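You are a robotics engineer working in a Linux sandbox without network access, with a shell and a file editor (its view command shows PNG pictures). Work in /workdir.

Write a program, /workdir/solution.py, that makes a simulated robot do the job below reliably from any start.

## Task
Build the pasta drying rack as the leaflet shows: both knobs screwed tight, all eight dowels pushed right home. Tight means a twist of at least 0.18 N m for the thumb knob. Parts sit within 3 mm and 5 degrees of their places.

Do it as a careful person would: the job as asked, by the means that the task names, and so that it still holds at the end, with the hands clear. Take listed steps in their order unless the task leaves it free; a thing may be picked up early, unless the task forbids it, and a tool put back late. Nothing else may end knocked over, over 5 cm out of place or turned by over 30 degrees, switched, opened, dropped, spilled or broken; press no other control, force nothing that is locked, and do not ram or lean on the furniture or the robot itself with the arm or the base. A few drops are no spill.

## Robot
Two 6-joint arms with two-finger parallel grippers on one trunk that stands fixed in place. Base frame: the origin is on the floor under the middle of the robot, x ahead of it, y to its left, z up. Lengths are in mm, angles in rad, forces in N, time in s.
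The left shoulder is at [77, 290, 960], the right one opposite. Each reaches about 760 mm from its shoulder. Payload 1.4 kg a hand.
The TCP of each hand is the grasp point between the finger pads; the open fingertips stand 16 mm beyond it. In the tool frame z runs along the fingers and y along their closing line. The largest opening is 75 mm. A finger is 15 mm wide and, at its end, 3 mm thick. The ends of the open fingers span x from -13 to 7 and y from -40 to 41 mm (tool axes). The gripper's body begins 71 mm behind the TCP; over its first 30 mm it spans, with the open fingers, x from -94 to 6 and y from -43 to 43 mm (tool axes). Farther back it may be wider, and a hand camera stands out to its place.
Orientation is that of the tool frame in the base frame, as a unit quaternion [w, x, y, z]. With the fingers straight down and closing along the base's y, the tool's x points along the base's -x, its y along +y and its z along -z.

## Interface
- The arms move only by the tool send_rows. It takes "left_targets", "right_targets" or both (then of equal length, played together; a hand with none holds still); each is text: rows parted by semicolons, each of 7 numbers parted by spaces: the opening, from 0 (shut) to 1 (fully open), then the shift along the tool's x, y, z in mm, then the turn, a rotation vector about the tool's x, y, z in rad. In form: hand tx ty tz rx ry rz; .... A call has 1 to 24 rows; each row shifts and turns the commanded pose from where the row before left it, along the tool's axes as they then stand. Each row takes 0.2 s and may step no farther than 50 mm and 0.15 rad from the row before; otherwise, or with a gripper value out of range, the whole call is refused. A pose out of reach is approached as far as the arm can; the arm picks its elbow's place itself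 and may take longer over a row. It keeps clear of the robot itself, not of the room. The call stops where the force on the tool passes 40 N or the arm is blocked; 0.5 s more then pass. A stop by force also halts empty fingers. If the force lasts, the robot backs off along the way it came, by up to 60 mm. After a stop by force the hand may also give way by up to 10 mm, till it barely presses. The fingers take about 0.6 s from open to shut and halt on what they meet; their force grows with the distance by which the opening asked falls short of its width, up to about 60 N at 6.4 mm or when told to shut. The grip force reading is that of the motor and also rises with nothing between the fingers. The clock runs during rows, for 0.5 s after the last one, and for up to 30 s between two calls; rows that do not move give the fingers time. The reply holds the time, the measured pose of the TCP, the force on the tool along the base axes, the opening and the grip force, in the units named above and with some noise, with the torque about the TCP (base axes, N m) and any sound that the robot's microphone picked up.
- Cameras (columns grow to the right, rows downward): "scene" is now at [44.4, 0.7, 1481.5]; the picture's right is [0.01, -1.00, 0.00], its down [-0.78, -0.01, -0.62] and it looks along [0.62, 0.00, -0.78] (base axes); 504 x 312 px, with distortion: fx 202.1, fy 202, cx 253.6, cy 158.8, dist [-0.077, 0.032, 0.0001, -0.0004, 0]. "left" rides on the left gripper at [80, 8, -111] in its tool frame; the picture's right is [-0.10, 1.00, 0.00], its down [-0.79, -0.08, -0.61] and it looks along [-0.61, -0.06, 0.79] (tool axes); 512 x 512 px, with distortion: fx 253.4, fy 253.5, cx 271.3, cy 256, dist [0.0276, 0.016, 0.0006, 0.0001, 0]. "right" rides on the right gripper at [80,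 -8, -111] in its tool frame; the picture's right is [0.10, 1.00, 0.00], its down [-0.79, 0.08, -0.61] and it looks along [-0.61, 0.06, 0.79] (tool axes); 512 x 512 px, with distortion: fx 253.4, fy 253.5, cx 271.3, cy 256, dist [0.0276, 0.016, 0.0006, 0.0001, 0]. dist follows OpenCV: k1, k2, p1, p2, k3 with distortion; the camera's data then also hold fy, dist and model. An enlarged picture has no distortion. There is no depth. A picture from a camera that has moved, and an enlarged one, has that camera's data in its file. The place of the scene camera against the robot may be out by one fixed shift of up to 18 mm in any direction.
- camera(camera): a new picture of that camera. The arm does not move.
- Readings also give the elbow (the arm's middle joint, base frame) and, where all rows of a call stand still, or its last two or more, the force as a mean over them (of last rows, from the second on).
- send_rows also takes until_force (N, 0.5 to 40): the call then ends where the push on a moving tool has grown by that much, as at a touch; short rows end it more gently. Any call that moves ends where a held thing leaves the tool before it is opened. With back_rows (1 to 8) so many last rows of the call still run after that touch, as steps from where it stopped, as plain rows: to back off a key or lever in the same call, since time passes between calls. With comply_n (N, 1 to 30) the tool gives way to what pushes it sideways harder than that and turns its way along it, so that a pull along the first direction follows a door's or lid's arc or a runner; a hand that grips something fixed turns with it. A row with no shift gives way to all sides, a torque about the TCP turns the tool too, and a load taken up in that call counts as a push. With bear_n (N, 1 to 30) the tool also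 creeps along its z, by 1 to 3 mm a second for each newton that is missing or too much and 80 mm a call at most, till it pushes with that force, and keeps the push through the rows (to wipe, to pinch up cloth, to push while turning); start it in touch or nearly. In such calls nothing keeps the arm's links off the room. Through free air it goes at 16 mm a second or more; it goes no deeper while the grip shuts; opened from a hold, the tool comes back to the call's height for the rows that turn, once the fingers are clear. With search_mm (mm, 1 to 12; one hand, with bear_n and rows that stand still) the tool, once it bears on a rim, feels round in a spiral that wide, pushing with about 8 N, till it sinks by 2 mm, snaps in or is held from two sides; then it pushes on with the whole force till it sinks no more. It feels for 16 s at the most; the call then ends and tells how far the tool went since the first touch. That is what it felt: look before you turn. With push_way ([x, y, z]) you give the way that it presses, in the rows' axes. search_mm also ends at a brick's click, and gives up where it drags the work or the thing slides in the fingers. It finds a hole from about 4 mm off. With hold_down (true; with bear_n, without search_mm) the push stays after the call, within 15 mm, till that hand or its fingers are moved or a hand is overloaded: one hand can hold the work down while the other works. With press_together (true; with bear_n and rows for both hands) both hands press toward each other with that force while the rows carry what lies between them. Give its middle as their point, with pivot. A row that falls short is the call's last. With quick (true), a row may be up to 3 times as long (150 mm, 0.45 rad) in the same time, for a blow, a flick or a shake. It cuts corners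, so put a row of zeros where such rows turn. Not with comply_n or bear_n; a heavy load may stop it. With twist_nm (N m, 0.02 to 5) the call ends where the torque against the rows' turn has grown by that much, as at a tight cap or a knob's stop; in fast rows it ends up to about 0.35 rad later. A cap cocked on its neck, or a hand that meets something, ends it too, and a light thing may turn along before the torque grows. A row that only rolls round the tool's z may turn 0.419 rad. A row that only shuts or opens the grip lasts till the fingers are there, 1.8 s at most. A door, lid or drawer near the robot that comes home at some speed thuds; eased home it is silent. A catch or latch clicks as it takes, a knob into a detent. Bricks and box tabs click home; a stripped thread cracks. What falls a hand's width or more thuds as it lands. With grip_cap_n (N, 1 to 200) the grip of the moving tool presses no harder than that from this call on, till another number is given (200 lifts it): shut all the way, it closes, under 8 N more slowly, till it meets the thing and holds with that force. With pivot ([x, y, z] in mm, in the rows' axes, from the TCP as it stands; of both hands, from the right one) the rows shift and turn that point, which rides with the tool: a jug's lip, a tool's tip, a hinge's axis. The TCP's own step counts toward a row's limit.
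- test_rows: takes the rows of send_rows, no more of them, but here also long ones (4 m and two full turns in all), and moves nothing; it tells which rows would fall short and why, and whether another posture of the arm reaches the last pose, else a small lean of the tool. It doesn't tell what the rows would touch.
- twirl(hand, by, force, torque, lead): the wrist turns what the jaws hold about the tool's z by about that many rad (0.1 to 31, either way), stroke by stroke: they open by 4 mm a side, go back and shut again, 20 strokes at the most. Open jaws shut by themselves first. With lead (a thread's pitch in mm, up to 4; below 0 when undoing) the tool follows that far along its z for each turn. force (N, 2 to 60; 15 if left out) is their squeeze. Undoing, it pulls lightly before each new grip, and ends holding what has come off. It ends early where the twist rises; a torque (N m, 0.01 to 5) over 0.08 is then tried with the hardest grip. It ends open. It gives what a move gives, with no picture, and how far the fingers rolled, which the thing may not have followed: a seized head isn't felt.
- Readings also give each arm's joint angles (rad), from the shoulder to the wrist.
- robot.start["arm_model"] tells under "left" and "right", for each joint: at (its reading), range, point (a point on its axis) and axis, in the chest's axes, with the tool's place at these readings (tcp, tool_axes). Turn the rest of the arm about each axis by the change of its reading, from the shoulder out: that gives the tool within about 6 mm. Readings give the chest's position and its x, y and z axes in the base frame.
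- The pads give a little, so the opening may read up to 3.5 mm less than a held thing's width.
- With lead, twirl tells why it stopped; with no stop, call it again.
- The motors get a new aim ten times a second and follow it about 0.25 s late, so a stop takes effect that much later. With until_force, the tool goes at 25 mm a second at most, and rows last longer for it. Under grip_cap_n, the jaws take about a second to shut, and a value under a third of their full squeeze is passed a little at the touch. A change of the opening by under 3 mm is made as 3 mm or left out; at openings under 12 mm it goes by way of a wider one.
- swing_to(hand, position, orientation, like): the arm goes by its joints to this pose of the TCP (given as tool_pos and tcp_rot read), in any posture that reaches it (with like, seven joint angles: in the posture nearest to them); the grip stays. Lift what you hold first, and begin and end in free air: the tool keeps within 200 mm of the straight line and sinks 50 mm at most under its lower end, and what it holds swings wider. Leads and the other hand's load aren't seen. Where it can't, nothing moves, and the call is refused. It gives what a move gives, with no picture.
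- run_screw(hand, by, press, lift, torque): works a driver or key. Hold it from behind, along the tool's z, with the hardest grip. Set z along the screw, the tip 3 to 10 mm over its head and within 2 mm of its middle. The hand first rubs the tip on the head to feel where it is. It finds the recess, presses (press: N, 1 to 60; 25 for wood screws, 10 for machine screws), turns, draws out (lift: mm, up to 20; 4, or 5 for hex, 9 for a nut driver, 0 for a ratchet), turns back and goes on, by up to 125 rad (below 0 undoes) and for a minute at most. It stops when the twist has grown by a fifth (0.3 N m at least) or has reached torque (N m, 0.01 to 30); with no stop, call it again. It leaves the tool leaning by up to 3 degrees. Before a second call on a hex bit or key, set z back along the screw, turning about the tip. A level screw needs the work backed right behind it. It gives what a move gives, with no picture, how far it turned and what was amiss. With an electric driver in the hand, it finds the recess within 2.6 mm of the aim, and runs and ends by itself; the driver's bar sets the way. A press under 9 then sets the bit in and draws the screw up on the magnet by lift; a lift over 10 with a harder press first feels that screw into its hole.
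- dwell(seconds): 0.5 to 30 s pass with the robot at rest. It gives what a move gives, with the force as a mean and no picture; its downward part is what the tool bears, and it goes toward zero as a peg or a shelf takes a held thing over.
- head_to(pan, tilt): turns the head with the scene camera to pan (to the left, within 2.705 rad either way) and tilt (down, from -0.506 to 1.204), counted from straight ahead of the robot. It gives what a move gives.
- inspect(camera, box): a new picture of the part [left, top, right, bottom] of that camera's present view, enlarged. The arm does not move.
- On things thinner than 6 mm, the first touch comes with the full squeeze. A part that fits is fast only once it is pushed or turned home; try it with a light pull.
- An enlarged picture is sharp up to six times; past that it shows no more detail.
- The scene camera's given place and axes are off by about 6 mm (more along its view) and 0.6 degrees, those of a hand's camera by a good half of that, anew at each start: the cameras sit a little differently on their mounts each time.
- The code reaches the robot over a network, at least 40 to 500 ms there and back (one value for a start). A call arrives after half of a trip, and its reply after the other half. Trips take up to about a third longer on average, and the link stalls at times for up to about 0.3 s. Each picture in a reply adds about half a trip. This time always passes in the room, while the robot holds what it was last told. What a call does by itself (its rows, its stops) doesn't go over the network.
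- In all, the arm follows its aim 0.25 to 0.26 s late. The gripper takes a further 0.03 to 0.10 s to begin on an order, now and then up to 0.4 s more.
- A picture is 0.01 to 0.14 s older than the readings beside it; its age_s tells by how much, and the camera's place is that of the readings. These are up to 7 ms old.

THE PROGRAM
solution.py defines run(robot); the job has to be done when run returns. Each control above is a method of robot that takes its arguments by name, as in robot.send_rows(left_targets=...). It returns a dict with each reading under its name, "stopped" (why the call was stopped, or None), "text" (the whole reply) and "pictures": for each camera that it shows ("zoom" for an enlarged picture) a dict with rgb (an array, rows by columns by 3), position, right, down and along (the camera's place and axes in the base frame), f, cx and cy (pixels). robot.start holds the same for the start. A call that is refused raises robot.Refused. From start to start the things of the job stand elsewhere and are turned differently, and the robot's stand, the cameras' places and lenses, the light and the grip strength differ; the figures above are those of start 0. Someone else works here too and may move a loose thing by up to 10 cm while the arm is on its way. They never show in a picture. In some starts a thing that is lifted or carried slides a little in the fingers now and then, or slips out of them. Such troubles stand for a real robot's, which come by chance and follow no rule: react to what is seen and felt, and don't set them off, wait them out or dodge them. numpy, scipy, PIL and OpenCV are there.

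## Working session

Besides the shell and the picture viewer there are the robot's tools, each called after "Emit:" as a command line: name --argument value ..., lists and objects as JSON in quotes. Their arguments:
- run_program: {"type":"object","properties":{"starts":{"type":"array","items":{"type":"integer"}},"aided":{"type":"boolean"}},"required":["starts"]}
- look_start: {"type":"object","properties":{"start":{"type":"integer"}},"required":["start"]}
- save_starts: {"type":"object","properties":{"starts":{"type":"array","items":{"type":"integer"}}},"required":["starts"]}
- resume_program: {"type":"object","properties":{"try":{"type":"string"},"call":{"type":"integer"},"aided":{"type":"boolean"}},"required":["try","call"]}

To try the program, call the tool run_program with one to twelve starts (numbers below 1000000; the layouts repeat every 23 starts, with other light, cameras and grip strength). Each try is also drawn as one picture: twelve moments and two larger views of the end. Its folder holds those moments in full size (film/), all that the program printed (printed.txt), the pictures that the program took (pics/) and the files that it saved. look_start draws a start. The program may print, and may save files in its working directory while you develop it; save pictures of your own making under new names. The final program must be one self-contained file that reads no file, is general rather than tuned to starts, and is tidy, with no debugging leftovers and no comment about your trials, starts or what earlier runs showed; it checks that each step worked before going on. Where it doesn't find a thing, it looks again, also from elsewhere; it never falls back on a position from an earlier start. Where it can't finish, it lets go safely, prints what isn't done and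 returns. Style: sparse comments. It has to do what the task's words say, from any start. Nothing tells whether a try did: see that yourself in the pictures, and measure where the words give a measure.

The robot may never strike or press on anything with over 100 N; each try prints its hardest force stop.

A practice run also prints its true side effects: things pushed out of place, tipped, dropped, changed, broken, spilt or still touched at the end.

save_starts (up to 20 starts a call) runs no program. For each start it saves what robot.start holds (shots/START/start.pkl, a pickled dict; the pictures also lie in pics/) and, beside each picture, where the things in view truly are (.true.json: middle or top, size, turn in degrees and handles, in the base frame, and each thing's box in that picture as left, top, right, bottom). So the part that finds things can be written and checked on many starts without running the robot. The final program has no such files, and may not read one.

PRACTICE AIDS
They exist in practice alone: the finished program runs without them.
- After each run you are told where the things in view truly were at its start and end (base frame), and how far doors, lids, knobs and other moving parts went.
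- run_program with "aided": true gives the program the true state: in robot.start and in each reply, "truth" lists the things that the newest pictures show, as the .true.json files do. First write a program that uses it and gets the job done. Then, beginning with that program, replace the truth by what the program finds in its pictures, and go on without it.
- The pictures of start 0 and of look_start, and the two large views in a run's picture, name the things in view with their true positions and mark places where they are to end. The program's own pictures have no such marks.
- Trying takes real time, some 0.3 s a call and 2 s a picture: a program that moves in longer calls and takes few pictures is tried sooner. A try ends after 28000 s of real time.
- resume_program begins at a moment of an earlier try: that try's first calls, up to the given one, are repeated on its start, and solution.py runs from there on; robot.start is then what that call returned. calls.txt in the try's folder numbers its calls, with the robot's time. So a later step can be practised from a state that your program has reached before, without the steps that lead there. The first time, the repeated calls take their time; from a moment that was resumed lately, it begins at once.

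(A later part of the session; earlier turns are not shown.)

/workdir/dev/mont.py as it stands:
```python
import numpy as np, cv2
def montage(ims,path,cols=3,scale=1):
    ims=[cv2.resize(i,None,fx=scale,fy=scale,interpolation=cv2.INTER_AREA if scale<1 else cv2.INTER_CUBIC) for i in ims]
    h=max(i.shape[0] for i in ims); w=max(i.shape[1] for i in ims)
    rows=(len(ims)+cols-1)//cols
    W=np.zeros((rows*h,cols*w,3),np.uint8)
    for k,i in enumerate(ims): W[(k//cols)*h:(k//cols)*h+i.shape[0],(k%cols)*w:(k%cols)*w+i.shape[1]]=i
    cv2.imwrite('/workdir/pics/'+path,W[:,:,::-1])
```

```bash
cd /workdir/src; cat h_scene.py i_hand.py
```

```text
from g_motion import *

ON_BOARD = spread((5, 5, 0.15), (0.06, 0.06, 3))
PROPPED = spread((5, 5, 5), (5, 5, 3))
JOSTLED = spread((1.5, 1.5, 0), (0, 0, 1))
NUDGED = spread((0.15, 0.15, 0), (0, 0, 0.08))
SWAYED = spread((0.15, 0.6, 0.05), (0.15, 0.02, 0.1))
SHOVED = spread((8, 8, 1), (0.5, 0.5, 5))


def turned(axis, degrees):
    return pose(rot(axis * degrees * DEG))


class Scene(Driver):
    """Finds the parts and learns the errors of the arms and cameras."""

    def cameras(self):
        return [self.left.camera, self.right.camera, self.world.head]

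    def parts(self):
        return [self.foot, self.beam] + self.posts + self.dowels + self.knobs

    def rack(self):
        return [body for body in self.parts() if body.carried_by(self.foot)]

    def unsettle_rack(self, scale):
        self.foot.loosen(NUDGED * scale)
        if self.beam.fitted:
            self.beam.loosen(SWAYED * np.sqrt(scale))

    def park(self, arm):
        s = -arm.sign
        X = pose(tool_axes(-s * 10 * DEG, 70 * DEG), (270, s * 480, 1000))
        if np.linalg.norm(gap(arm.pose(), X)[0]) > 15:
            self.travel(arm, X)
            self.resync(arm)

    def park_both(self):
        try:
            self.park(self.left)
        except Trouble:
            self.park(self.right)
            self.park(self.left)
        self.park(self.right)

    def overview(self):
        """Enlarged pictures from the head that together cover the work area."""
        B = self.board.pose()
        tiles = [corners((-250, y - 170, 0), (170, y + 170, 0)) for y in (-300, 0, 300)]
        return [v for v in (self.view(self.world.head, apply(B, tile), 5) for tile in tiles) if v]

    def find_work_board(self):
        for pan, tilt in ((0.0, 0.95), (0.3, 0.95), (-0.3, 0.95), (0.0, 0.7), (0.0, 1.15)):
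            self.call("head_to", pan=pan, tilt=tilt)
            picture = self.frames["scene"] = self.call("camera", camera="scene")["pictures"]["scene"]
            if self.world.head is None:
                self.world.head = Body(self.world.filter, None, np.eye(4), np.zeros(6), name="scene")
            self.world.head.place(None, camera_pose(picture), spread((11, 11, 14), 0.45))
            view = View(picture, self.world.head)
            cast = colour_cast(view.rgb)
            if cast is None:
                continue
            view.camera.cast = cast
            X = find_board(view)
            if X is not None and view.shows(apply(X, Board().corners), 8).all():
                self.board = self.world.add("board", Board(), None, X, spread(18, (0.02, 0.02, 1.2)))
                self.world.fit(self.overview())
                return
        raise Trouble("the work board was not found")

    def list_parts(self):
        def unseen(name, shape, count):
            bodies = [self.world.add(name, shape, self.board, np.eye(4), np.zeros(6)) for _ in range(count)]
            for body in bodies:
                body.known = False
            return bodies

        (self.foot,), (self.beam,) = unseen("foot", Foot(), 1), unseen("beam", Beam(), 1)
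        self.posts, self.dowels, self.knobs = unseen("post", Post(), 2), unseen("dowel", Dowel(), 8), unseen("knob", Knob(), 2)

    def inside(self, X):
        """How far a pose on the board lies inside its edge, and the way out over the nearest edge."""
        room = BOARD[:2] / 2 - np.abs(X[:2, 3])
        axis = room.argmin()
        return room[axis], np.eye(3)[axis] * np.sign(X[axis, 3])

    def lying(self, X, *poses):
        """Guesses (pose on the board, doubt) for a part that lies at X in one of these ways."""
        X = shift(0, 0, -BOARD[2] * (self.inside(X)[0] < 0)) @ X
        return [(shift(0, 0, up) @ X @ local, sigmas) for up, sigmas in ((0, ON_BOARD), (5, PROPPED)) for local in poses]

    def sightings(self, name, survey, count):
        """Likely places of a kind of part, as (score, guesses, what it stands in)."""
        if name == "foot":
            return [(score, self.lying(X, shift(0, 0, FOOT[2] / 2)), None)
                    for score, X in survey.search("red", *slab_pattern(*FOOT), HALF_TURN, count)]
        if name == "beam":
            return [(score, self.lying(X, shift(0, 0, BEAM[2] / 2), shift(0, 0, BEAM[1] / 2) @ turned(EX, 90)), None)
                    for score, X in survey.search("red", *slab_pattern(*BEAM, 9), HALF_TURN, count)]
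        if name == "post":
            fallen = [flat((0, 0, 12), yaw) @ turned(EY, 90) @ shift(0, 0, -103) for yaw in (0, np.pi)]
            standing = survey.search("wood", *POST_PATTERN, count=count, bonus=survey.mean("dark", HOLDER_PATTERN) - 0.5)
            return [(score, [(X, spread((5, 5, 0.1), (0.6, 0.6, 1.4)))], Holder()) for score, X in standing] + [
                (score, self.lying(X, *fallen), None) for score, X in survey.search("wood", *slab_pattern(170, 24, 22, 9), HALF_TURN, count)]
        if name == "dowel":
            return [(score, [(X @ shift(0, 0, DOWEL_REST), spread((5, 5, 0.2), (0, 0.1, 2)))], Rest())
                    if survey.at("dark", REST_PATTERN, X) > 0.45 else (score, self.lying(X, shift(0, 0, DOWEL_R)), None)
                    for score, X in survey.search("wood", *slab_pattern(150, 12, 15, 8), HALF_TURN, count, 12)]
        plain, found = np.maximum(survey.mean("grey", KNOB_TOP), survey.mean("dark", KNOB_TOP)), []
        for score, X in survey.search("dark", *KNOB_PATTERN, count=count, apart=14, bonus=0.5 * plain - 0.3):
            room, out = self.inside(X)
            guesses = [(shift(0, 0, z) @ X, spread((5, 5, 0.15), (0.1, 0.1, 0)))
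                       for z, possible in ((0, room > -6), (-BOARD[2], room < -6)) if possible]
            if -25 < room < 6:
                guesses += [(shift(-EZ * 4) @ X @ turned(np.cross(EZ, out), tilt), spread((4, 4, 2), (5, 5, 0))) for tilt in (25, 40)]
            found.append((score, guesses, None))
        return found

    def search_for(self, missing, views):
        survey = Survey(self.world, views, self.board)
        for score, guesses, stand in sorted(self.sightings(missing[0].name, survey, len(missing) + 1), key=lambda s: -s[0]):
            if score < 0.3 or not missing:
                break
            body = missing[0]
            if stand is not None:
                stand = self.world.add("stand", stand, body, shift(0, 0, -guesses[0][0][2, 3]), np.zeros(6))
            report = self.world.fit_best(views, [body], [lambda g=g: body.place(self.board, *g) for g in guesses])
            agree, seen = report.get(body, (0, 0))
            print('   sighting', body.name, round(score, 2), len(guesses), stand is not None, round(agree, 2), int(seen), body.point())
            body.known = agree > 0.55 and seen > 10
            if body.known:
                missing.pop(0)
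            if stand is not None:
                stand.attach(self.board)
                stand.known = body.known

    def take_stock(self, needed):
        """Checks the parts against new pictures and searches for those that are gone, till needed() is true."""
        for arm in (None, self.left, self.right):
            views = self.overview()
            if arm is not None:
                if arm.held or not self.vantage(arm, self.board.point(0, -arm.sign * 120, 0), arm.sign * 25, 55, 430):
                    continue
                views.append(self.view(arm.camera))
            for body in self.parts():
                if body.known and not body.fitted and body.parent is self.board:
                    group = [b for b in self.parts() if b.carried_by(body)]
                    changes = [lambda s=s: body.loosen(s, flat(body.point(*body.shape.middle))) for s in (JOSTLED, SHOVED)]
                    agree, seen = self.world.fit_best(views, group, changes).get(body, (0, 0))
                    body.known = agree > 0.55 or seen < 10
            for name in ("foot", "beam", "post", "dowel", "knob"):
                missing = [b for b in self.parts() if b.name == name and not b.known and not b.fitted]
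                if missing:
                    self.search_for(missing, views)
            if arm is not None:
                self.park(arm)
            if needed():
                return

    def vantage(self, arm, points, azimuth, elevation, distance=260.0, roll=0.0, keep_off=()):
        """Brings a hand's camera to the clear place nearest to the wish (in degrees and mm) that shows the points."""
        points = np.atleast_2d(points)
        steps = (range(-48, 49, 12), range(-24, 25, 8), (-40, 0, 40, 90, 150), (-40, -20, 0, 20, 40))
        away = np.stack(np.meshgrid(*steps), -1).reshape(-1, 4)
        wish = away[np.argsort(np.linalg.norm(away * (1, 1.3, 0.25, 0.5), axis=1))] + (azimuth, elevation + 90, distance, roll)
        sight = Rotation.from_euler("ZYZ", wish[:, [0, 1, 3]], degrees=True).as_matrix()
        eyes = points.mean(0) - sight[:, :, 2] * wish[:, 2:3]
        X = np.tile(np.eye(4), (len(wish), 1, 1))
        X[:, :3, :3] = sight @ rot(EY * 17 * DEG)
        X[:, :3, 3] = eyes - X[:, :3, :3] @ arm.camera.value[:3, 3]
        Q, margin = arm.ik(X)
        good = np.flatnonzero(margin > 0.08)[:400]
        if len(good):
            good = good[self.room(arm, keep_off=keep_off).clearance(Q[good]) > 26]
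        occluders = self.world.occluders(arm.camera, arm)
        for k in good[:60]:
            if self.world.hidden(eyes[k], points + unit(eyes[k] - points) * 20, occluders).mean() < 0.3:
                self.travel(arm, X[k])
                return True
        return False

    def pictures(self, points, cameras=None, border=25.0):
        """Enlarged pictures of the points from each camera that has a clear view of some of them."""
        points, views = np.atleast_2d(points), []
        for camera in cameras or self.cameras():
            if np.linalg.norm(camera.point() - points.mean(0)) < 480 or camera is self.world.head:
                views.append(self.view(camera, points, border))
        return [view for view in views if view]

    def calibrate(self, arm):
        target = self.board.point(0, -arm.sign * 60, 35)
        for azimuth, elevation, distance, roll in ((20, 50, 400, 0), (70, 30, 330, 45), (-5, 25, 330, -45), (50, 65, 290, -50),
                                                   (15, 55, 290, 60)):
            if self.vantage(arm, target, arm.sign * azimuth, elevation, distance, arm.sign * roll):
                view = self.view(arm.camera)
                cast = colour_cast(view.rgb)
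                if cast is not None and not arm.camera.cast.any():
                    arm.camera.cast = cast
                self.world.fit([view], [arm.fingers], 0.75)
                self.world.fit([view])
        self.park(arm)
from h_scene import *

IN_GRIP = spread((0.6, 2.5, 0.6), (1.5, 1, 2))
CREEPS = spread((0.2, 0.03, 0.2), (0.04, 0.2, 0.04))
SLID = spread((4, 0.2, 4), (0.5, 5, 0.5))
FINGER_CORNER = np.array([6.0, 0, 16])
STAND_OFF, LIFT = 45.0, 48.0


def corner_at(R, point):
    """The tool pose that puts the fingers' lowest corner at the point."""
    return pose(R, np.asarray(point, float) - R @ FINGER_CORNER)


class Handler(Scene):
    """Plans grips, and takes and lets go of parts."""

    def plan(self, bodies, symmetries, grips, goals, enough=0.25):
        """The best (arm, body, symmetry, grip, number of the goal) to bring one of the bodies to one of the goals.

        Grips are (cost, tool pose in the body's axes); goals are (cost, the body's poses on the way in, ending at home).
        """
        held = [(arm, arm.held) for arm in (self.left, self.right) if arm.held in bodies]
        if held:
            symmetries, grips = [np.eye(4)], [(0.0, inv(held[0][1].value))]
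        G, S = np.array([g for _, g in grips]), np.array(symmetries)
        placing = np.array([way for _, way in goals])[None] @ G[:, None, None]
        costs = np.array([c for c, _ in grips])[:, None] + np.array([c for c, _ in goals])
        options = []
        for arm, body in held or [(arm, body) for arm in (self.left, self.right) for body in bodies if body.known]:
            taking = body.pose() @ S[:, None] @ G
            reach = np.min([arm.ik(X)[1] for X in (taking, taking @ shift(0, 0, -STAND_OFF), shift(0, 0, LIFT) @ taking)], 0)
            margin = np.minimum(np.where(bool(held), 1, reach)[..., None], arm.ik(placing)[1].min(-1))
            merit = np.minimum(margin, enough) + 0.05 * margin - costs - np.linalg.norm(body.point() - arm.points[0]) / 4000
            options += [(merit[s, g, k], arm, body, s, g, k) for s, g, k in np.argwhere(margin > 0.04)]
        clear = {}

        def is_clear(key, arm, poses, **how):
            if key not in clear:
                clear[key] = self.room(arm, width=bodies[0].shape.opening, alone=True, **how).clearance(arm.ik(poses)[0]).min() > 1.2
            return clear[key]

        for _, arm, body, s, g, k in sorted(options, key=lambda option: -option[0]):
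            X = body.pose() @ S[s] @ G[g]
            if (held or is_clear((arm, body, s, g), arm, np.array([X @ shift(0, 0, -back) for back in (0, 15, 30, STAND_OFF)]))) \
                    and is_clear((arm, g, k), arm, placing[g, k], ignore=[body]):
                print('   plan', arm.side, body.name, body.point(), s, g, k, round(_, 2))
                return arm, body, S[s], G[g], k
        return None

    def go(self, arm, X, opening=None):
        """Travels, after sending the other arm away if it is in the way."""
        Q = arm.ik(X[None])[0]
        if self.room(arm).clearance(Q)[0] < min(self.room(arm, alone=True).clearance(Q)[0], 30):
            self.park(self.other(arm))
        try:
            self.travel(arm, X, opening)
        except NoWay:
            self.park(self.other(arm))
            self.travel(arm, X, opening)

    def take(self, arm, body, symmetry, grip, lift=LIFT):
        shape = body.shape
        body.relabel(symmetry)
        self.go(arm, body.pose() @ grip @ shift(0, 0, -STAND_OFF), shape.opening)
        before = body.pose() @ grip
        views = self.pictures(apply(body.pose(), shape.corners), [arm.camera, self.world.head], 15)
        changes = [lambda s=s: body.loosen(s, flat(body.point(*shape.middle))) for s in (JOSTLED, SHOVED)]
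        agree, seen = self.world.fit_best(views, None, changes).get(body, (0, 0))
        X = body.pose() @ grip
        if agree < 0.6 or np.linalg.norm(gap(before, X)[0]) > 9:
            raise Trouble(f"the {body.name} is not where it was")
        try:
            self.play(arm, [self.aim_for(arm, X @ shift(0, 0, -back)) for back in (35, 22, 12, 5, 2)])
            self.settle(arm, X, 1.3)
            self.grip(arm, 0)
            if not shape.width - 4.5 < arm.width < shape.width + 2:
                raise Trouble(f"the {body.name} is not in the fingers")
        except Trouble:
            self.draw_back(arm, shape.opening)
            raise
        self.origins[body] = body.parent, body.value.copy()
        body.attach(arm)
        body.loosen(IN_GRIP, arm.pose())
        for point in shape.centre_line(apply(inv(body.value), (0, 0, 5))):
            body.pin(point, EY, 0.0, 0.25)
        arm.held = body
        self.line(arm, shift(0, 0, lift) @ arm.pose(), 10)

    def put_back(self, arm):
        body = arm.held
        parent, local = self.origins[body]
        X = self.hand_for(arm, body, parent.pose() @ local)
        self.go(arm, shift(0, 0, LIFT) @ X)
        self.settle(arm, shift(0, 0, 22) @ X)
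        self.line(arm, X, 4)
        body.place(parent, local, SHOVED)
        self.draw_back(arm, body.shape.opening)

    def stand_off(self, arm, X):
        """A pose within reach from which the open fingers can go straight to X."""
        level = unit(X[:3, 2] * (1, 1, 0))
        ways = (-X[:3, 2], unit(EZ - X[:3, 2]), unit(0.4 * EZ - level), unit(0.15 * EZ - level))
        poses = np.array([shift(way * STAND_OFF) @ X @ turned(EY, -ease) for ease in (0, 6) for way in ways])
        return poses[np.minimum(arm.ik(poses)[1], 0.03).argmax()]

    def draw_back(self, arm, opening):
        arm.held = None
        self.grip(arm, opening)
        self.line(arm, self.stand_off(arm, arm.pose()), 15)

    def hand_for(self, arm, body, X):
        """The tool pose that puts a held body at X."""
        return X @ inv(body.pose()) @ arm.pose()
```

```bash
cd /workdir/src; cat j_feed.py; cat l_run.py
```

```text
from i_hand import *

HOVER = 28.0


class Feed:
    """Leads a held part along a line to its seat on the rack, and learns on the way what friction and sag leave over.

    Distances count from home, against the way in.
    """

    def __init__(self, job, arm, base, seat):
        self.job, self.arm, self.body, self.base, self.seat = job, arm, arm.held, base, seat
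        self.shape, self.trim, self.probe = self.body.shape, np.zeros(6), np.zeros(3)
        self.tip = np.mean(self.shape.tips, 0)
        self.out = self.distance()

    def goal(self):
        return shift(self.probe) @ self.base.pose() @ self.seat

    def way(self):
        return self.goal()[:3, :3] @ self.shape.way

    def mouths(self):
        return apply(self.goal(), self.shape.tips) - self.way() * self.shape.depth

    def miss(self):
        G, X = self.goal(), self.body.pose()
        return apply(G, self.tip) - apply(X, self.tip), gap(X, G)[1]

    def distance(self):
        return self.miss()[0] @ self.way()

    def aside(self):
        return self.miss()[0] - self.way() * self.distance()

    def doubt(self):
        """How far the tip may be off across the way."""
        H = skew(self.way()) @ self.body.rows_against(self.base, self.tip)
        return np.sqrt(np.linalg.eigvalsh(H @ self.body.filter.P @ H.T).max())

    def hand(self, out, side=0.0):
        G = self.goal()
        X = shift(self.trim[:3] + side - self.way() * out) @ turn_about(apply(G, self.tip), self.trim[3:]) @ G
        return self.job.hand_for(self.arm, self.body, X)

    def aim(self, out, force=0.0, side=0.0):
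        return self.job.aim_for(self.arm, self.hand(out, side), [(self.way() * force, self.body.point(*self.tip))])

    def move(self, out, force=0.0, pace=10.0):
        self.out = out
        return self.job.play(self.arm, self.job.steps(self.arm.aim, self.aim(out, force), pace, 0.04))

    def look(self, whole=False):
        """Measures the part against the rack; either may have shifted."""
        job, body, views = self.job, self.body, []
        if whole:
            views = job.pictures(np.vstack([apply(body.pose(), self.shape.corners), self.mouths()]), None, 20)
        for mouth, tip in zip(self.mouths(), apply(body.pose(), self.shape.tips)) if not whole else ():
            views += job.pictures([mouth + self.way() * 25, tip - self.way() * 40], None, 30)

        def admit(slide, scale):
            body.loosen(slide, self.arm.pose())
            job.unsettle_rack(scale)

        changes = [lambda: admit(CREEPS, 1), lambda: admit(SLID, 10)] + [lambda: admit(SLID * 3, 40)] * whole
        report = job.world.fit_best(views, [body] + job.rack(), changes)
        for part in (body, self.base):
            agree, seen = report.get(part, (0, 0))
            if agree < 0.5:
                raise Trouble(f"the {part.name} is not where it should be")

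    def arrive(self, *wishes):
        """Brings the part before its seat and has the other hand's camera look on from each wish in turn."""
        job, watcher = self.job, self.job.other(self.arm)
        self.out = self.shape.depth + HOVER
        job.go(self.arm, self.hand(self.out))
        for number, (azimuth, elevation, distance) in enumerate(wishes):
            job.vantage(watcher, self.mouths(), watcher.sign * azimuth, elevation, distance, keep_off=[self.hand(0)])
            if number == 0:
                self.look(whole=True)
            self.look()
            if self.doubt() < 0.3:
                break

    def approach(self, until, step, gain, lag=9.0):
        """Steps on until so far from home; False if something holds it up."""
        while self.distance() > until:
            if self.distance() - self.out > lag:
                return False
            self.trim += gain * np.r_[self.aside(), self.miss()[1]]
            self.move(self.out - step)
        return True

    def line_up(self, anew=False):
        self.move(self.shape.depth + (15 if anew else 20))
        self.approach(self.shape.depth + 9, 2.0, 0.35)
        if not anew:
            self.look()
        return self.approach(self.shape.depth + 2.5, 1.2, 0.22)

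    def wiggle(self, force, radius):
        u = unit(np.cross(self.way(), [0.6, 0.5, 0.6]))
        turns = np.linspace(0, 0.999, 17)[1:]
        sides = [(u * np.cos(t * 4.5 * np.pi) + np.cross(self.way(), u) * np.sin(t * 4.5 * np.pi)) * radius * np.sin(t * np.pi) ** 0.6
                 for t in turns]
        self.move(self.distance() - 3, force)
        self.job.play(self.arm, [self.aim(self.out, force, side) for side in sides])

    def enter(self):
        """Brings the tips in. A touch on the rim tells their depth, which sharpens the pictures for the next try."""
        inside = self.shape.depth - 4.5
        for attempt in range(12):
            if self.line_up(attempt > 0) and not self.approach(inside, 2.0, 0.0, 8.0):
                self.move(self.distance() - 1.5)
            self.probe = np.zeros(3)
            self.look()
            if self.distance() < inside + 1.5:
                return
            if abs(self.distance() - self.shape.depth) < 2.5:
                rows = self.way() @ self.body.rows_against(self.base, self.tip)
                self.body.filter.measure(rows, self.distance() - self.shape.depth + 0.2, 0.25)
            if attempt >= 2:
                self.probe = np.cross(self.way(), self.job.world.rng.standard_normal(3)) * 0.9
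            self.move(self.distance() + 4)
        raise Trouble(f"the {self.body.name} would not go in")

    def press_home(self, force, within):
        for _ in range(4):
            self.trim[:3] -= self.aside() * 0.5
            self.approach(0.0, 3.0, 0.0, 6.0)
            self.move(self.distance() - 2, force)
            self.move(self.distance() - 1.5)
            self.look()
            if self.distance() < within:
                return
            self.wiggle(force, 2.5)
        raise Trouble(f"the {self.body.name} would not go home")

    def back_out(self):
        """Draws the part clear of the rack; False if it sticks there."""
        while self.distance() < self.shape.depth + 15:
            self.move(max(self.out, self.distance()) + 4)
            if self.out - self.distance() > 12:
                self.move(self.distance())
                return False
        return True

    def holds_fast(self):
        """Lifts the part a little and sees whether the rack comes along."""
        job, X, level = self.job, self.arm.aim, self.distance()
        for _ in range(6):
            if self.distance() < level + 2:
                job.nudge(self.arm, -self.way() * 2.5)
        views = job.pictures([self.mouths()[0] + EZ * 25, self.mouths()[0] - EZ * 45], None, 30)
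        before = job.world.filter.snapshot()
        job.beam.loosen(spread((0.3, 0.3, 2), (0.3, 1, 0.2)))
        job.world.fit(views, [self.body, job.beam])
        risen = apply(inv(job.beam.pose()), self.body.point())[2] - BEAM[2] / 2 - (STUD_TOP - POST_TOP - BEAM[2])
        job.world.filter.restore(before)
        print('   pull: hand rose', round(self.distance() - level, 2), 'from', round(level, 2), 'risen', round(risen, 2), 'aim', gap(X, self.arm.aim)[0])
        if risen > 1.5:
            return False
        job.play(self.arm, [X])
        return True
from k_build import *


class Job(Builder):
    def prepare(self):
        self.park_both()
        self.find_work_board()
        self.list_parts()
        self.take_stock(lambda: True)
        for arm in (self.left, self.right):
            self.calibrate(arm)
        self.take_stock(lambda: all(body.known for body in self.parts()))

    def to_do(self):
        """The steps that are left, in the leaflet's order, as (words, method, arguments)."""
        steps = [("a post", self.set_post, ()) for post in self.posts if not post.fitted]
        steps += [("the beam", self.set_beam, ())] * (not self.beam.fitted)
        steps += [("a knob", self.set_knob, (post,)) for post in sorted(self.posts, key=lambda post: -post.value[0, 3])
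                  if not any(knob.parent is post for knob in self.tight)]
        filled = [self.seats[dowel][:2, 3] for dowel in self.dowels if dowel.fitted]
        steps += [(f"a dowel from the {words}", self.set_dowel, (x, side)) for words, side in (("left", 1), ("right", -1))
                  for x in HOLES if not any(at == x and y * side > 0 for at, y in filled)]
        return steps

    def free_hands(self):
        feed, turning, self.feed, self.turning = self.feed, self.turning, None, None
        if feed is not None and feed.arm.held is feed.body and not feed.back_out():
            self.let_go(feed, spread(1, 1))
        if turning is not None:
            self.draw_back(turning, Knob.opening)

    def recover(self):
        self.free_hands()
        self.park_both()
        self.take_stock(lambda: all(body.known for body in self.parts()))

    def build(self):
        in_a_row = in_all = 0
        while self.to_do():
            try:
                if in_a_row:
                    self.recover()
                _, step, arguments = self.to_do()[0]
                step(*arguments)
                in_a_row = 0
            except Trouble as trouble:
                print('TROUBLE', trouble)
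                in_a_row, in_all = in_a_row + 1, in_all + 1
                if in_a_row > 5 or in_all > 30:
                    raise
        self.park_both()


def run(robot):
    job = Job(robot)
    try:
        job.prepare()
        job.build()
    except Trouble as trouble:
        print("Not done:", trouble)
```

```bash
cd /workdir/src; cat k_build.py; cat ../dev/dbg.py
```

```text
from j_feed import *

POST_SEAT = FOOT[2] / 2 - TENON
BEAM_SEAT = shift(0, 0, POST_SEAT + POST_TOP + BEAM[2] / 2)
BEST_PLACE = np.array([415.0, 0.0])
FIRM_TWIST = 0.33

POST_GRIPS = [(abs(pitch - 35) / 300, pose(tool_axes(0, pitch * DEG), (-3, 0, 142))) for pitch in (35, 27, 18, 8)]
BEAM_GRIPS = [(abs(pitch - 52) / 300 + abs(x + 5) / 300, pose(tool_axes(0, pitch * DEG), (x, 0, 6)))
              for pitch in (52, 46, 40, 58, 64) for x in (-5, -25, 15, 35)]
KNOB_GRIPS = [(abs(pitch - 50) / 400, corner_at(tool_axes(0, pitch * DEG), EZ * 3)) for pitch in (50, 44, 38, 56)]
DOWEL_GRIPS = [(abs(pitch - 75) / 300 + (10 - deep) / 60, corner_at(tool_axes(0, pitch * DEG), -EZ * deep))
               for pitch in (75, 65, 85) for deep in (10, 3.5)]


class Builder(Handler):
    """The steps of the leaflet."""

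    def __init__(self, robot):
        super().__init__(robot)
        self.origins, self.seats, self.wound, self.tight = {}, {}, {}, set()
        self.feed = self.turning = None

    def bring(self, bodies, symmetries, grips, base, seats, ways=()):
        """Takes up a loose one of the bodies for one of the (cost, seat) choices; returns its feed."""
        bodies = [body for body in bodies if not body.fitted]
        shape = bodies[0].shape
        ways = [shift(-shape.way * out) for out in (shape.depth + HOVER, shape.depth, 0)] + list(ways)
        goals = [(cost, [base.pose() @ seat @ X for X in ways]) for cost, seat in seats]
        choice = self.plan(bodies, symmetries, grips, goals)
        for arm in (self.left, self.right):
            if choice is None and arm.held:
                self.put_back(arm)
                choice = self.plan(bodies, symmetries, grips, goals)
        if choice is None:
            raise Trouble(f"no {bodies[0].name} lies where a hand can bring it to its place")
        arm, body, symmetry, grip, k = choice
        if arm.held is not body:
            self.take(arm, body, symmetry, grip)
        self.feed = Feed(self, arm, base, seats[k][1])
        return self.feed

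    def let_go(self, feed, sigmas):
        body = feed.body
        self.feed = feed.arm.held = None
        self.grip(feed.arm, body.shape.opening)
        body.place(feed.base, feed.seat, sigmas)
        body.fitted, self.seats[body] = True, feed.seat
        self.draw_back(feed.arm, body.shape.opening)

    def standing_out(self, body):
        """Measures how far a fitted part is from home."""
        seat, way = self.seats[body], body.shape.way
        views = self.pictures(apply(body.pose(), body.shape.corners), None, 25)

        def admit(scale):
            body.loosen(spread(np.abs(way) * 1.2 * np.sqrt(scale), 0))
            self.unsettle_rack(scale)

        report = self.world.fit_best(views, self.rack(), [lambda: admit(1), lambda: admit(12)])
        if report.get(body, (0, 0))[0] < 0.5:
            self.lose(body)
        return -(inv(seat) @ body.value)[:3, 3] @ way

    def lose(self, body):
        body.attach(self.board)
        body.known = body.fitted = False
        raise Trouble(f"the {body.name} has left its place")

    def better_place(self, arm, seat):
        """Where the arms can work best on the rack, among the places to which the held post can slide the foot."""
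        start, (lo, hi) = self.foot.pose(), self.foot.shape.boxes[0]
        others = np.vstack([apply(b.pose(), b.shape.balls()[:, :3]) for b in self.world.bodies
                            if b.known and b.parent is self.board and b is not self.foot])
        apart = lambda X: box_distance(others, X, lo, hi).min()
        cost = lambda X: np.linalg.norm((X[:2, 3] - BEST_PLACE) * (1, 0.6)) + 0.12 * np.linalg.norm(gap(start, X)[0]) \
            + 3 * abs(heading(X) / DEG) + 0.15 * max(48 - apart(X), 0) ** 2
        targets = [flat(start[:3, 3] + (dx, dy, 0), heading(start) * keep)
                   for dx in range(-220, 61, 10) for dy in range(-140, 141, 10) for keep in (0, 0.3, 0.6, 1)]
        targets = [X for X in targets if self.inside(inv(self.board.pose()) @ X)[0] > 70]
        room = self.room(arm, ignore=[self.foot, arm.held], alone=True)
        for target in sorted(targets, key=cost):
            path = [between(start, target, t) for t in np.linspace(0, 1, 12)]
            Q, margin = arm.ik(np.array([self.hand_for(arm, arm.held, X @ seat) for X in path]))
            if min(map(apart, path)) > min(apart(start) - 2, 20) and margin.min() > 0.03 and room.clearance(Q).min() > 8:
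                return target
        return start

    def slide_foot(self, feed):
        arm, post, seat = feed.arm, feed.body, feed.seat
        start, target, trim = self.foot.pose(), self.better_place(arm, seat), np.zeros(4)
        d, w = gap(start, target)
        if np.linalg.norm(d) < 15 and abs(w[2]) < 4 * DEG:
            return
        self.park(self.other(arm))
        count = int(max(np.linalg.norm(d) / 20, abs(w[2]) / 0.1)) + 1
        for k in range(1, count + 4):
            wanted = between(start, target, min(k / count, 1)) @ seat
            X = shift(trim[:3]) @ wanted @ flat((0, 0, 0), trim[3])
            pull = unit(d) * 1.2 * (k <= count)
            self.play(arm, self.steps(arm.aim, self.aim_for(arm, self.hand_for(arm, post, X), [(pull, post.point())]), 5, 0.03))
            miss, turn = gap(post.pose(), wanted)
            trim += 0.4 * np.r_[miss[:2], 0, turn[2]]
            now = inv(self.board.pose()) @ post.pose() @ inv(seat)
            self.foot.place(self.board, flat(np.r_[now[:2, 3], FOOT[2] / 2], heading(now)), spread((2, 2, 0.1), (0.06, 0.06, 2)))
            if np.linalg.norm(miss) > 15:
                break
        feed.trim[:] = 0
        feed.look(whole=True)

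    def set_post(self):
        taken = [self.seats[post][0, 3] for post in self.posts if post.fitted]
        seats = [(0.03 * (x < 0) + 0.02 * abs(quarter), shift(x, 0, POST_SEAT) @ turned(EZ, 90 * quarter))
                 for x in (POST_SPAN, -POST_SPAN) if x not in taken for quarter in (-1, 0, 1)]
        feed = self.bring(self.posts, [turned(EZ, 90 * k) for k in range(4)], POST_GRIPS, self.foot, seats)
        feed.arrive((80, 18, 240), (50, 42, 240))
        feed.enter()
        feed.press_home(3.0, 1.5)
        self.slide_foot(feed)
        self.let_go(feed, spread((0.2, 0.2, 0.1), (0.4, 0.4, 0.8)))
        self.confirm(feed.body)

    def set_beam(self):
        symmetries = [turned(EZ, a) @ turned(EX, b) for a in (0, 180) for b in (0, 180)]
        feed = self.bring([self.beam], symmetries, BEAM_GRIPS, self.foot, [(0, BEAM_SEAT)])
        feed.arrive((75, -8, 270), (35, -5, 270))
        feed.enter()
        feed.press_home(4.0, 1.5)
        self.let_go(feed, spread((0.5, 1, 0.2), (0.3, 0.1, 0.4)))
        self.confirm(self.beam)

    def confirm(self, body):
        out = self.standing_out(body)
        print('   standing out', body.name, round(out, 2))
        if out < 2:
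            body.pin(np.zeros(3), EZ, self.seats[body][2, 3], 0.1)

    def start_knob(self, post):
        """Sets a knob on a stud and turns it till it holds against a pull."""
        turns = [turned(EZ, yaw) for yaw in range(-180, 180, 10)]
        seats = [(0, shift(0, 0, STUD_TOP) @ X) for X in turns]
        feed = self.bring(self.knobs, turns, KNOB_GRIPS, post, seats, [turned(EZ, -18), turned(EZ, -36)])
        arm, knob = feed.arm, feed.body
        feed.arrive((30, 12, 240), (90, 12, 240))
        for _ in range(5):
            feed.line_up()
            feed.approach(-4.0, 1.5, 0.0, 7.0)
            feed.look()
            print('   knob rests', feed.distance(), feed.aside())
            if np.linalg.norm(feed.aside()) > 2.5:
                continue
            top, X = feed.mouths()[0], shift(feed.aside()) @ arm.pose()
            swing = np.array([turn_about(top, -EZ * a * DEG) @ X for a in range(6, 67, 6)])
            Q, margin = arm.ik(swing)
            free = (margin > 0.03) & (self.room(arm, ignore=[knob]).clearance(Q) > 1)
            swing = swing[:max(np.r_[free, False].argmin(), 4)]
            self.play(arm, [self.aim_for(arm, Y, [(-EZ * 2, top)]) for Y in swing] + [self.aim_for(arm, swing[-1])])
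            print('   turned', len(swing) * 6)
            if feed.holds_fast():
                self.wound[knob] = len(swing) * 6 * DEG
                self.let_go(feed, spread((0.1, 0.1, 0.3), (0.3, 0.3, 0)))
                return
        raise Trouble("the knob would not take the thread")

    def knob_hand(self, knob, yaw, pitch):
        return corner_at(tool_axes(yaw, pitch), knob.point() + EZ * 4)

    def widest_swing(self, knob):
        """The best (arm, pitch, first heading, last heading) for strokes round a knob."""
        yaws, swings = np.arange(150, -151, -3) * DEG, []
        for arm in (self.left, self.right):
            room = self.room(arm, ignore=[knob], width=knob.shape.opening, alone=True)
            for pitch in np.array([40, 35, 45, 30, 50]) * DEG:
                good = np.ones(len(yaws), bool)
                for dip, least in ((0, 0.06), (4 * DEG, -1)):
                    Q, margin = arm.ik(np.array([self.knob_hand(knob, yaw, pitch - dip) for yaw in yaws]))
                    good &= (margin > least) & (room.clearance(Q) > 2)
                ends = np.flatnonzero(np.diff(np.r_[0, good, 0])).reshape(-1, 2)
                for first, last in ends:
                    spare = max(last - first - 32, 0) // 2
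                    swings.append((last - first - 2 * spare + 0.1 * spare - abs(pitch / DEG - 40) * 0.15, arm, pitch,
                                   yaws[first + spare], yaws[last - 1 - spare]))
        if not swings or max(s[0] for s in swings) < 6:
            raise Trouble("no hand can turn the knob")
        return max(swings, key=lambda swing: swing[0])[1:]

    def look_at_knob(self, arm, knob):
        views = self.pictures([knob.point() + EZ * 25, knob.point() - EZ * 35], [arm.camera], 30)

        def admit(scale):
            knob.loosen(spread((0.05, 0.05, 0.3), 0))
            self.foot.loosen(NUDGED * scale)

        if self.world.fit_best(views, self.rack(), [lambda: admit(2), lambda: admit(20)]).get(knob, (0, 0))[0] < 0.4:
            raise Trouble("the knob is not where it should be")
        return knob.value[2, 3] - POST_TOP - BEAM[2]

    def twist(self, arm):
        """The hand's twist on a knob, by the motors' torque and by how far the wrist trails its aim."""
        return (self.reply[arm.side + "_moment"][2] - gap(arm.read_pose, arm.aim)[1][2] / DEG * 0.26) / 2

    def screw_down(self, knob):
        arm, pitch, first, last = self.widest_swing(knob)
        print('   swing', arm.side, pitch / DEG, first / DEG, last / DEG)
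        hand, opening = lambda yaw: self.knob_hand(knob, yaw, pitch), knob.shape.opening - 4
        yaws, trim, twists = np.linspace(first, last, int((first - last) / 0.12) + 2), np.zeros(3), []
        self.park(self.other(arm))
        self.go(arm, self.stand_off(arm, hand(first)), opening)
        self.look_at_knob(arm, knob)
        self.line(arm, hand(first), 10)
        self.turning = arm
        for stroke in range(150):
            self.settle(arm, hand(first), 3.0)
            to_go = THREAD_TURNS - self.wound[knob] / (2 * np.pi)
            if stroke % 2 == 0 or to_go < 1.5:
                seen = self.look_at_knob(arm, knob)
                trim += 0.4 * gap(arm.pose(), hand(first))[0]
                print('   stroke', stroke, 'to go', round(to_go, 2), 'gap', round(seen, 2), 'trim', trim)
            if to_go < -2:
                break
            if min(to_go, seen) - (first - last) / (2 * np.pi) > 0.4 and not twists:
                self.grip(arm, 0, [self.aim_for(arm, hand(yaw)) for yaw in yaws[1:]])
            elif self.feel_for_stop(arm, hand, first, last, twists):
                if seen > 2.5:
                    raise Trouble("the knob binds before it is down")
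                self.turning = None
                self.draw_back(arm, opening)
                self.tight.add(knob)
                return
            if arm.width < knob.shape.width - 6:
                raise Trouble("the fingers missed the knob")
            self.wound[knob] += first - last
            knob.value[2, 3] -= (first - last) / (2 * np.pi)
            self.grip(arm, opening, [self.aim_for(arm, shift(trim + EZ * 4 * (k > 1)) @ hand(yaws[k])) for k in range(len(yaws) - 1)[::-1]])
        raise Trouble("the knob does not get tight")

    def feel_for_stop(self, arm, hand, first, last, twists):
        """One stroke in small steps; True once the twist has risen firmly over that of free running."""
        self.grip(arm, 0)
        yaw, rise = first, 0.0
        while yaw > last + 0.01:
            free = np.clip(np.median(twists), 0.03, 0.25) if len(twists) > 5 else 0.12
            yaw = max(yaw - (3.5 if rise > 0.08 or yaw == first else 8) * DEG, last)
            self.line(arm, hand(yaw))
            twists.append(self.twist(arm))
            rise = twists[-1] - free
            print('      yaw %.0f twist %.2f free %.2f' % (yaw / DEG, twists[-1], free), self.reply[arm.side + "_moment"][2])
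            if rise > FIRM_TWIST and twists[-2:][0] - free > 0.2 or min(twists[-5:]) - free > 0.25 and len(twists) > 4:
                self.line(arm, hand(yaw + 1.5 * DEG))
                return True
        return False

    def set_knob(self, post):
        if not any(knob.parent is post for knob in self.knobs):
            self.start_knob(post)
        self.screw_down(next(knob for knob in self.knobs if knob.parent is post))

    def dowel_seat(self, x, side, roll=0):
        return flat((x, side * (BEAM[1] / 2 - HOLE_DEPTH + DOWEL_HALF), 0), -side * np.pi / 2) @ turned(EX, roll)

    def set_dowel(self, x, side):
        rolls = range(-70, 71, 10)
        symmetries = [turned(EZ, a) @ turned(EX, b) for a in (0, 180) for b in range(-180, 180, 10)]
        seats = [(abs(roll) / 1500, self.dowel_seat(x, side, roll)) for roll in rolls]
        near = [dowel for dowel in self.dowels if (inv(self.foot.pose()) @ dowel.pose())[1, 3] * side > 0 and dowel.known and not dowel.fitted]
        feed = self.bring(near or self.dowels, symmetries, DOWEL_GRIPS, self.beam, seats)
        feed.arrive((35, 15, 260))
        feed.enter()
        feed.press_home(0.5, 0.8)
        self.let_go(feed, spread((0.4, 0.3, 1.5), (0, 1.5, 0.8)))
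        print('   standing out', round(self.standing_out(feed.body), 2))
import sys,pickle,time,os,glob,traceback; sys.path.insert(0,'/workdir/src')
import importlib
last=sorted(glob.glob('/workdir/src/[a-z]_*.py'))[-1]
globals().update({k:v for k,v in vars(importlib.import_module(os.path.basename(last)[:-3])).items() if not k.startswith('__')})
from mont import montage
np.set_printoptions(precision=2,suppress=True,linewidth=200)
def overlay(w,view,bodies=None):
    bodies=[b for b in bodies or w.bodies if b.known and b.shape.colour]
    im=view.rgb.astype(np.uint8).copy()
    s=w.matches(view,bodies,3)
    for u,o,st,sg in zip(s['uv'],s['offset'],s['strength'],s['sigma']):
        ok=st>.2 and abs(o)<0.8+1.3*sg
        cv2.circle(im,tuple((u*16).astype(int).tolist()),14,(0,255,0) if ok else (255,0,255),-1,cv2.LINE_AA,4)
    return im
CENTRE={'post':(0,0,112),'knob':(0,0,8.5),'board':(0,0,2)}
def compare(job,names=None):
    out=[]
    for b in job.world.bodies:
        if not b.shape.colour or not b.known or (names and b.name not in names): continue
        c=b.point(*CENTRE.get(b.name,(0,0,0)))
        ts=[t for t in job.truth.values() if t['name'].endswith(b.name)]
        if ts:
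            t=min(ts,key=lambda t:np.linalg.norm(c-t['centre']))
            out.append('%s %s'%(b.name,np.round(c-t['centre'],1)))
    print('  est-true:',' '.join(out))
def watch(job,pics=True,fits=True):
    """Logs fits, calls and overlays of a job."""
    job.truth={}; job.count=0; job.nfit=0; t0=time.time()
    os.makedirs('ov',exist_ok=True)
    fit=job.world.fit; call=job.call
    def call2(name,**k):
        r=call(name,**k); job.count+=1
        if r.get('truth') is not None and 'pictures' in r and r['pictures']:
            if job.truth_clock!=job.reply['clock']: job.truth={}
            job.truth_clock=job.reply['clock']
            for t in r['truth']: job.truth[t['name'],tuple(t['centre'])]=t
        if any(w in r.get('text','') for w in ('thud','click','crack','sound')): print('  [%d] HEARD'%job.count,[l for l in r['text'].split('\n') if any(w in l for w in ('thud','click','crack','sound'))])
        if r.get('stopped'): print('  [%d] STOPPED'%job.count,r['stopped'])
        return r
    def fit2(views,bodies=None,*a):
        t=time.time(); rep=fit(views,bodies,*a); job.nfit+=1
        if fits: print('  fit%d [%d] %s t=%.0f (%.1fs) s=%.1f'%(job.nfit,job.count,'+'.join(v.camera.name[0]+'%.0f'%(v.f[0]/250) for v in views),job.reply['clock'],time.time()-t,job.world.surprise),' '.join('%s:%.2f/%d'%(b.name[:2],a,n) for b,(a,n) in rep.items() if n>2))
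        if pics:
            for i,v in enumerate(views): cv2.imwrite('ov/%03d_%d.jpg'%(job.nfit,i),overlay(job.world,v,bodies)[:,:,::-1],[1,92])
        return rep
    job.truth_clock=-1; job.call=call2; job.world.fit=fit2; job.world.surprise=0
def arms(job):
    for a in (job.left,job.right):
        sd=np.sqrt(np.diag(job.world.filter.P))
        print('  ',a.side,a.value[:3],a.value[3:14]/DEG,'sd',sd[a.index][:3],sd[a.index][3:14]/DEG,'cam',a.camera.value[:3,3],sd[a.camera.index][:3],a.camera.cast)
def save(job,name):
    """Checkpoint for resume_program."""
    d={k:v for k,v in job.__dict__.items() if k not in ('robot','call')}
    fit=job.world.__dict__.pop('fit')
    os.makedirs('/workdir/ck',exist_ok=True)
    pickle.dump(d,open('/workdir/ck/%s.pkl'%name,'wb'))
    job.world.fit=fit
    print('CHECKPOINT',name,'call',job.count,'t',job.reply['clock'])
def load(cls,robot,name,**k):
    job=cls.__new__(cls); job.__dict__.update(pickle.load(open('/workdir/ck/%s.pkl'%name,'rb'))); job.robot=robot
    c,n=job.count,job.nfit
    print('LOADED',name,'call',c,'t',job.reply['clock'],'robot t',robot.start.get('clock'))
    watch(job,**k); job.count,job.nfit=c,n
    return job
def st(job,a,tag=''):
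    r=job.reply
    print('  [%d] %s pos'%(job.count,tag),a.pose()[:3,3],'lag',gap(a.read_pose,a.aim)[0],gap(a.read_pose,a.aim)[1]/DEG,'F',job.force(a),'M',r[a.side+'_moment'],'w',a.width,r[a.side+'_finger_force'])
def say(job):
    print('   >>',' | '.join(l for l in job.reply['text'].split('\n') if not l.startswith(('left_','right_','chest','head'))))
def tofile():
    sys.stdout=open('log.txt','w',buffering=1)
def steps(job):
    """Logs each step with a checkpoint before it."""
    def wrap_step(name):
        method=getattr(type(job),name)
        def step(*a):
            own={k:job.__dict__.pop(k) for k in STEPS}
            d={k:v for k,v in job.__dict__.items() if k not in ('robot','call','feed','cpu')}
            fit=job.world.__dict__.pop('fit'); pickle.dump(d,open('ck%d.pkl'%job.count,'wb')); job.world.fit=fit
            job.__dict__.update(own)
            print('STEP',name,[x for x in a if not isinstance(x,Body)],'call',job.count,'t %.0f'%job.reply['clock'],'real %.0f'%(time.time()-T0))
            try: return method(job,*a)
            except Trouble:
                print('   at',' < '.join('%s:%d'%(f.name,f.lineno) for f in traceback.extract_tb(sys.exc_info()[2])[::-1][:5]),'call',job.count); raise
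        return step
    T0=time.time()
    for name in STEPS: setattr(job,name,wrap_step(name))
STEPS=('set_post','set_beam','set_knob','set_dowel','recover')
def resume(robot,run,call,**k):
    job=Job.__new__(Job); job.__dict__.update(pickle.load(open(glob.glob('/workdir/runs/%03d_*/ck%d.pkl'%(run,call))[0],'rb'))); job.robot=robot; job.feed=None
    c,n=job.count,job.nfit
    print('LOADED call',c,'t',job.reply['clock'],'robot t',robot.start.get('clock'))
    watch(job,**k); job.count,job.nfit=c,n; steps(job)
    return job
def whole(robot,job=None,**k):
    tofile(); trace()
    try:
        if job is None:
            job=Job(robot); watch(job,**k); steps(job); job.prepare(); compare(job); arms(job)
        else: job=job()
        job.build(); print('FINISHED call',job.count,'t',job.reply['clock'])
    except Exception: traceback.print_exc(file=sys.stdout)
    sys.stdout.flush(); sys.stdout=sys.__stdout__
    print(''.join(l for l in open('log.txt') if l.startswith(('TROUBLE','FINISHED','Traceback')) or 'STOPPED' in l or 'Error' in l))
def fs(f,tag=''):
    a=f.arm; j=f.job
    print('  [%d] %s out %.1f dist %.1f aside'%(j.count,tag,f.out,f.distance()),f.aside().round(1),'ang',(f.miss()[1]/DEG).round(1),'trim',f.trim[:3].round(1),(f.trim[3:]/DEG).round(1),'F',j.force(a),'w %.1f'%a.width)
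def trace():
    lk=Feed.look
    def look(self,*a,**k):
        try: lk(self,*a,**k)
        finally:
            print('   look dist %.1f aside'%self.distance(),self.aside().round(1),'doubt %.2f'%self.doubt(),'in hand',self.body.value[:3,3].round(1),(rotvec(self.body.value[:3,:3])/DEG).round(1))
    Feed.look=look
    mv=Feed.move
    def move(self,out,force=0.0,*a,**k):
        r=mv(self,out,force,*a,**k); fs(self,'F%g'%force); return r
    Feed.move=move
def truth(job,names):
    job.view(job.world.head); compare(job,names)
    print('  true:',[(t['name'][-5:],t['centre'],t['yaw'],t['tilt']) for t in job.truth.values() if t['name'].split()[-1] in names])
```

```bash
cd /workdir/runs; for s in 12 14 7; do echo == $s; cat 038_start$s/printed.txt; grep "STEP\|TROUBLE\|   at " 038_start$s/log.txt | cut -c1-200; done; tail -25 038_start12/calls.txt | cut -c1-300
```

```text
== 12
TROUBLE the dowel would not go home
TROUBLE the right arm did not arrive: None
TROUBLE the right arm did not arrive: None
TROUBLE the right arm did not arrive: None
TROUBLE the right arm did not arrive: None
TROUBLE the right arm did not arrive: None
Traceback (most recent call last):

STEP set_post [] call 39 t 70 real 43
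STEP set_post [] call 108 t 153 real 106
STEP set_beam [] call 163 t 212 real 152
STEP set_knob [] call 237 t 290 real 214
STEP set_knob [] call 399 t 597 real 438
STEP set_dowel [63.0, 1] call 546 t 871 real 618
   at press_home:138 < set_dowel:269 < step:82 call 634
TROUBLE the dowel would not go home
STEP recover [] call 634 t 975 real 707
   at travel:215 < park:36 < park_both:45 < recover:34 < step:82 call 649
TROUBLE the right arm did not arrive: None
STEP recover [] call 649 t 997 real 720
   at travel:215 < park:36 < park_both:45 < recover:34 < step:82 call 650
TROUBLE the right arm did not arrive: None
STEP recover [] call 650 t 999 real 721
   at travel:215 < park:36 < park_both:45 < recover:34 < step:82 call 651
TROUBLE the right arm did not arrive: None
STEP recover [] call 651 t 1000 real 721
   at travel:215 < park:36 < park_both:45 < recover:34 < step:82 call 652
TROUBLE the right arm did not arrive: None
STEP recover [] call 652 t 1002 real 721
   at travel:215 < park:36 < park_both:45 < recover:34 < step:82 call 653
TROUBLE the right arm did not arrive: None
== 14
TROUBLE the post is not where it was
TROUBLE the knob is not where it was
TROUBLE the right hand is held up
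TROUBLE the right arm did not arrive: None
TROUBLE the right arm did not arrive: None
TROUBLE the right arm did not arrive: None
TROUBLE the right arm did not arrive: None
TROUBLE the right arm did not arrive: None
Traceback (most recent call last):

STEP set_post [] call 39 t 63 real 38
STEP set_post [] call 109 t 143 real 100
   at take:72 < bring:39 < set_post:115 < step:82 call 112
TROUBLE the post is not where it was
STEP recover [] call 112 t 146 real 102
STEP set_post [] call 117 t 152 real 108
STEP set_beam [] call 173 t 211 real 151
STEP set_knob [] call 247 t 281 real 208
   at take:72 < bring:39 < start_knob:142 < set_knob:255 < step:82 call 250
TROUBLE the knob is not where it was
STEP recover [] call 250 t 285 real 211
STEP set_knob [] call 257 t 295 real 218
STEP set_knob [] call 468 t 615 real 465
   at settle:192 < screw_down:213 < set_knob:256 < step:82 call 530
TROUBLE the right hand is held up
STEP recover [] call 530 t 687 real 520
   at travel:215 < park:36 < park_both:45 < recover:34 < step:82 call 533
TROUBLE the right arm did not arrive: None
STEP recover [] call 533 t 694 real 521
   at travel:215 < park:36 < park_both:45 < recover:34 < step:82 call 534
TROUBLE the right arm did not arrive: None
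STEP recover [] call 534 t 695 real 522
   at travel:215 < park:36 < park_both:45 < recover:34 < step:82 call 535
TROUBLE the right arm did not arrive: None
STEP recover [] call 535 t 696 real 522
   at travel:215 < park:36 < park_both:45 < recover:34 < step:82 call 536
TROUBLE the right arm did not arrive: None
STEP recover [] call 536 t 698 real 523
   at travel:215 < park:36 < park_both:45 < recover:34 < step:82 call 537
TROUBLE the right arm did not arrive: None
== 7
TROUBLE the post would not go in
TROUBLE the post would not go in
TROUBLE the left arm did not arrive: None
TROUBLE the left arm did not arrive: None
TROUBLE the left arm did not arrive: None
TROUBLE the left arm did not arrive: None
TROUBLE the left arm did not arrive: None
TROUBLE the left arm did not arrive: None
Traceback (most recent call last):
Traceback (most recent call last):

STEP set_post [] call 39 t 73 real 42
   at enter:126 < set_post:117 < step:82 call 333
TROUBLE the post would not go in
STEP recover [] call 333 t 396 real 244
STEP set_post [] call 345 t 412 real 256
   at enter:126 < set_post:117 < step:82 call 630
TROUBLE the post would not go in
STEP recover [] call 630 t 722 real 448
STEP set_post [] call 642 t 738 real 461
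STEP set_post [] call 794 t 910 real 571
STEP set_beam [] call 851 t 975 real 613
STEP set_knob [] call 969 t 1103 real 710
STEP set_knob [] call 1136 t 1437 real 926
   at travel:215 < vantage:179 < arrive:79 < start_knob:144 < set_knob:255 call 1155
TROUBLE the left arm did not arrive: None
STEP recover [] call 1155 t 1469 real 944
   at travel:215 < park:36 < park_both:44 < recover:34 < step:82 call 1159
TROUBLE the left arm did not arrive: None
STEP recover [] call 1159 t 1477 real 948
   at travel:215 < park:36 < park_both:44 < recover:34 < step:82 call 1162
TROUBLE the left arm did not arrive: None
STEP recover [] call 1162 t 1481 real 950
   at travel:215 < park:36 < park_both:44 < recover:34 < step:82 call 1165
TROUBLE the left arm did not arrive: None
STEP recover [] call 1165 t 1486 real 952
   at travel:215 < park:36 < park_both:44 < recover:34 < step:82 call 1167
TROUBLE the left arm did not arrive: None
STEP recover [] call 1167 t 1488 real 953
   at travel:215 < park:36 < park_both:44 < recover:34 < step:82 call 1169
TROUBLE the left arm did not arrive: None
629 967.8 s send_rows
630 968.7 s send_rows
631 969.1 s inspect
632 969.5 s inspect
633 971.1 s send_rows
634 975.1 s send_rows
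635 976.1 s send_rows
636 977.3 s send_rows
637 978.4 s send_rows
638 979.4 s send_rows
639 980.4 s send_rows
640 981.5 s send_rows
641 982.6 s send_rows
642 983.6 s send_rows
643 984.8 s send_rows
644 986.0 s send_rows
645 987.0 s send_rows
646 988.8 s send_rows
647 992.4 s send_rows
648 993.4 s swing_to
649 997.3 s send_rows
650 998.9 s send_rows
651 1000.5 s send_rows
652 1002.1 s send_rows
653 1003.7 s send_rows
```

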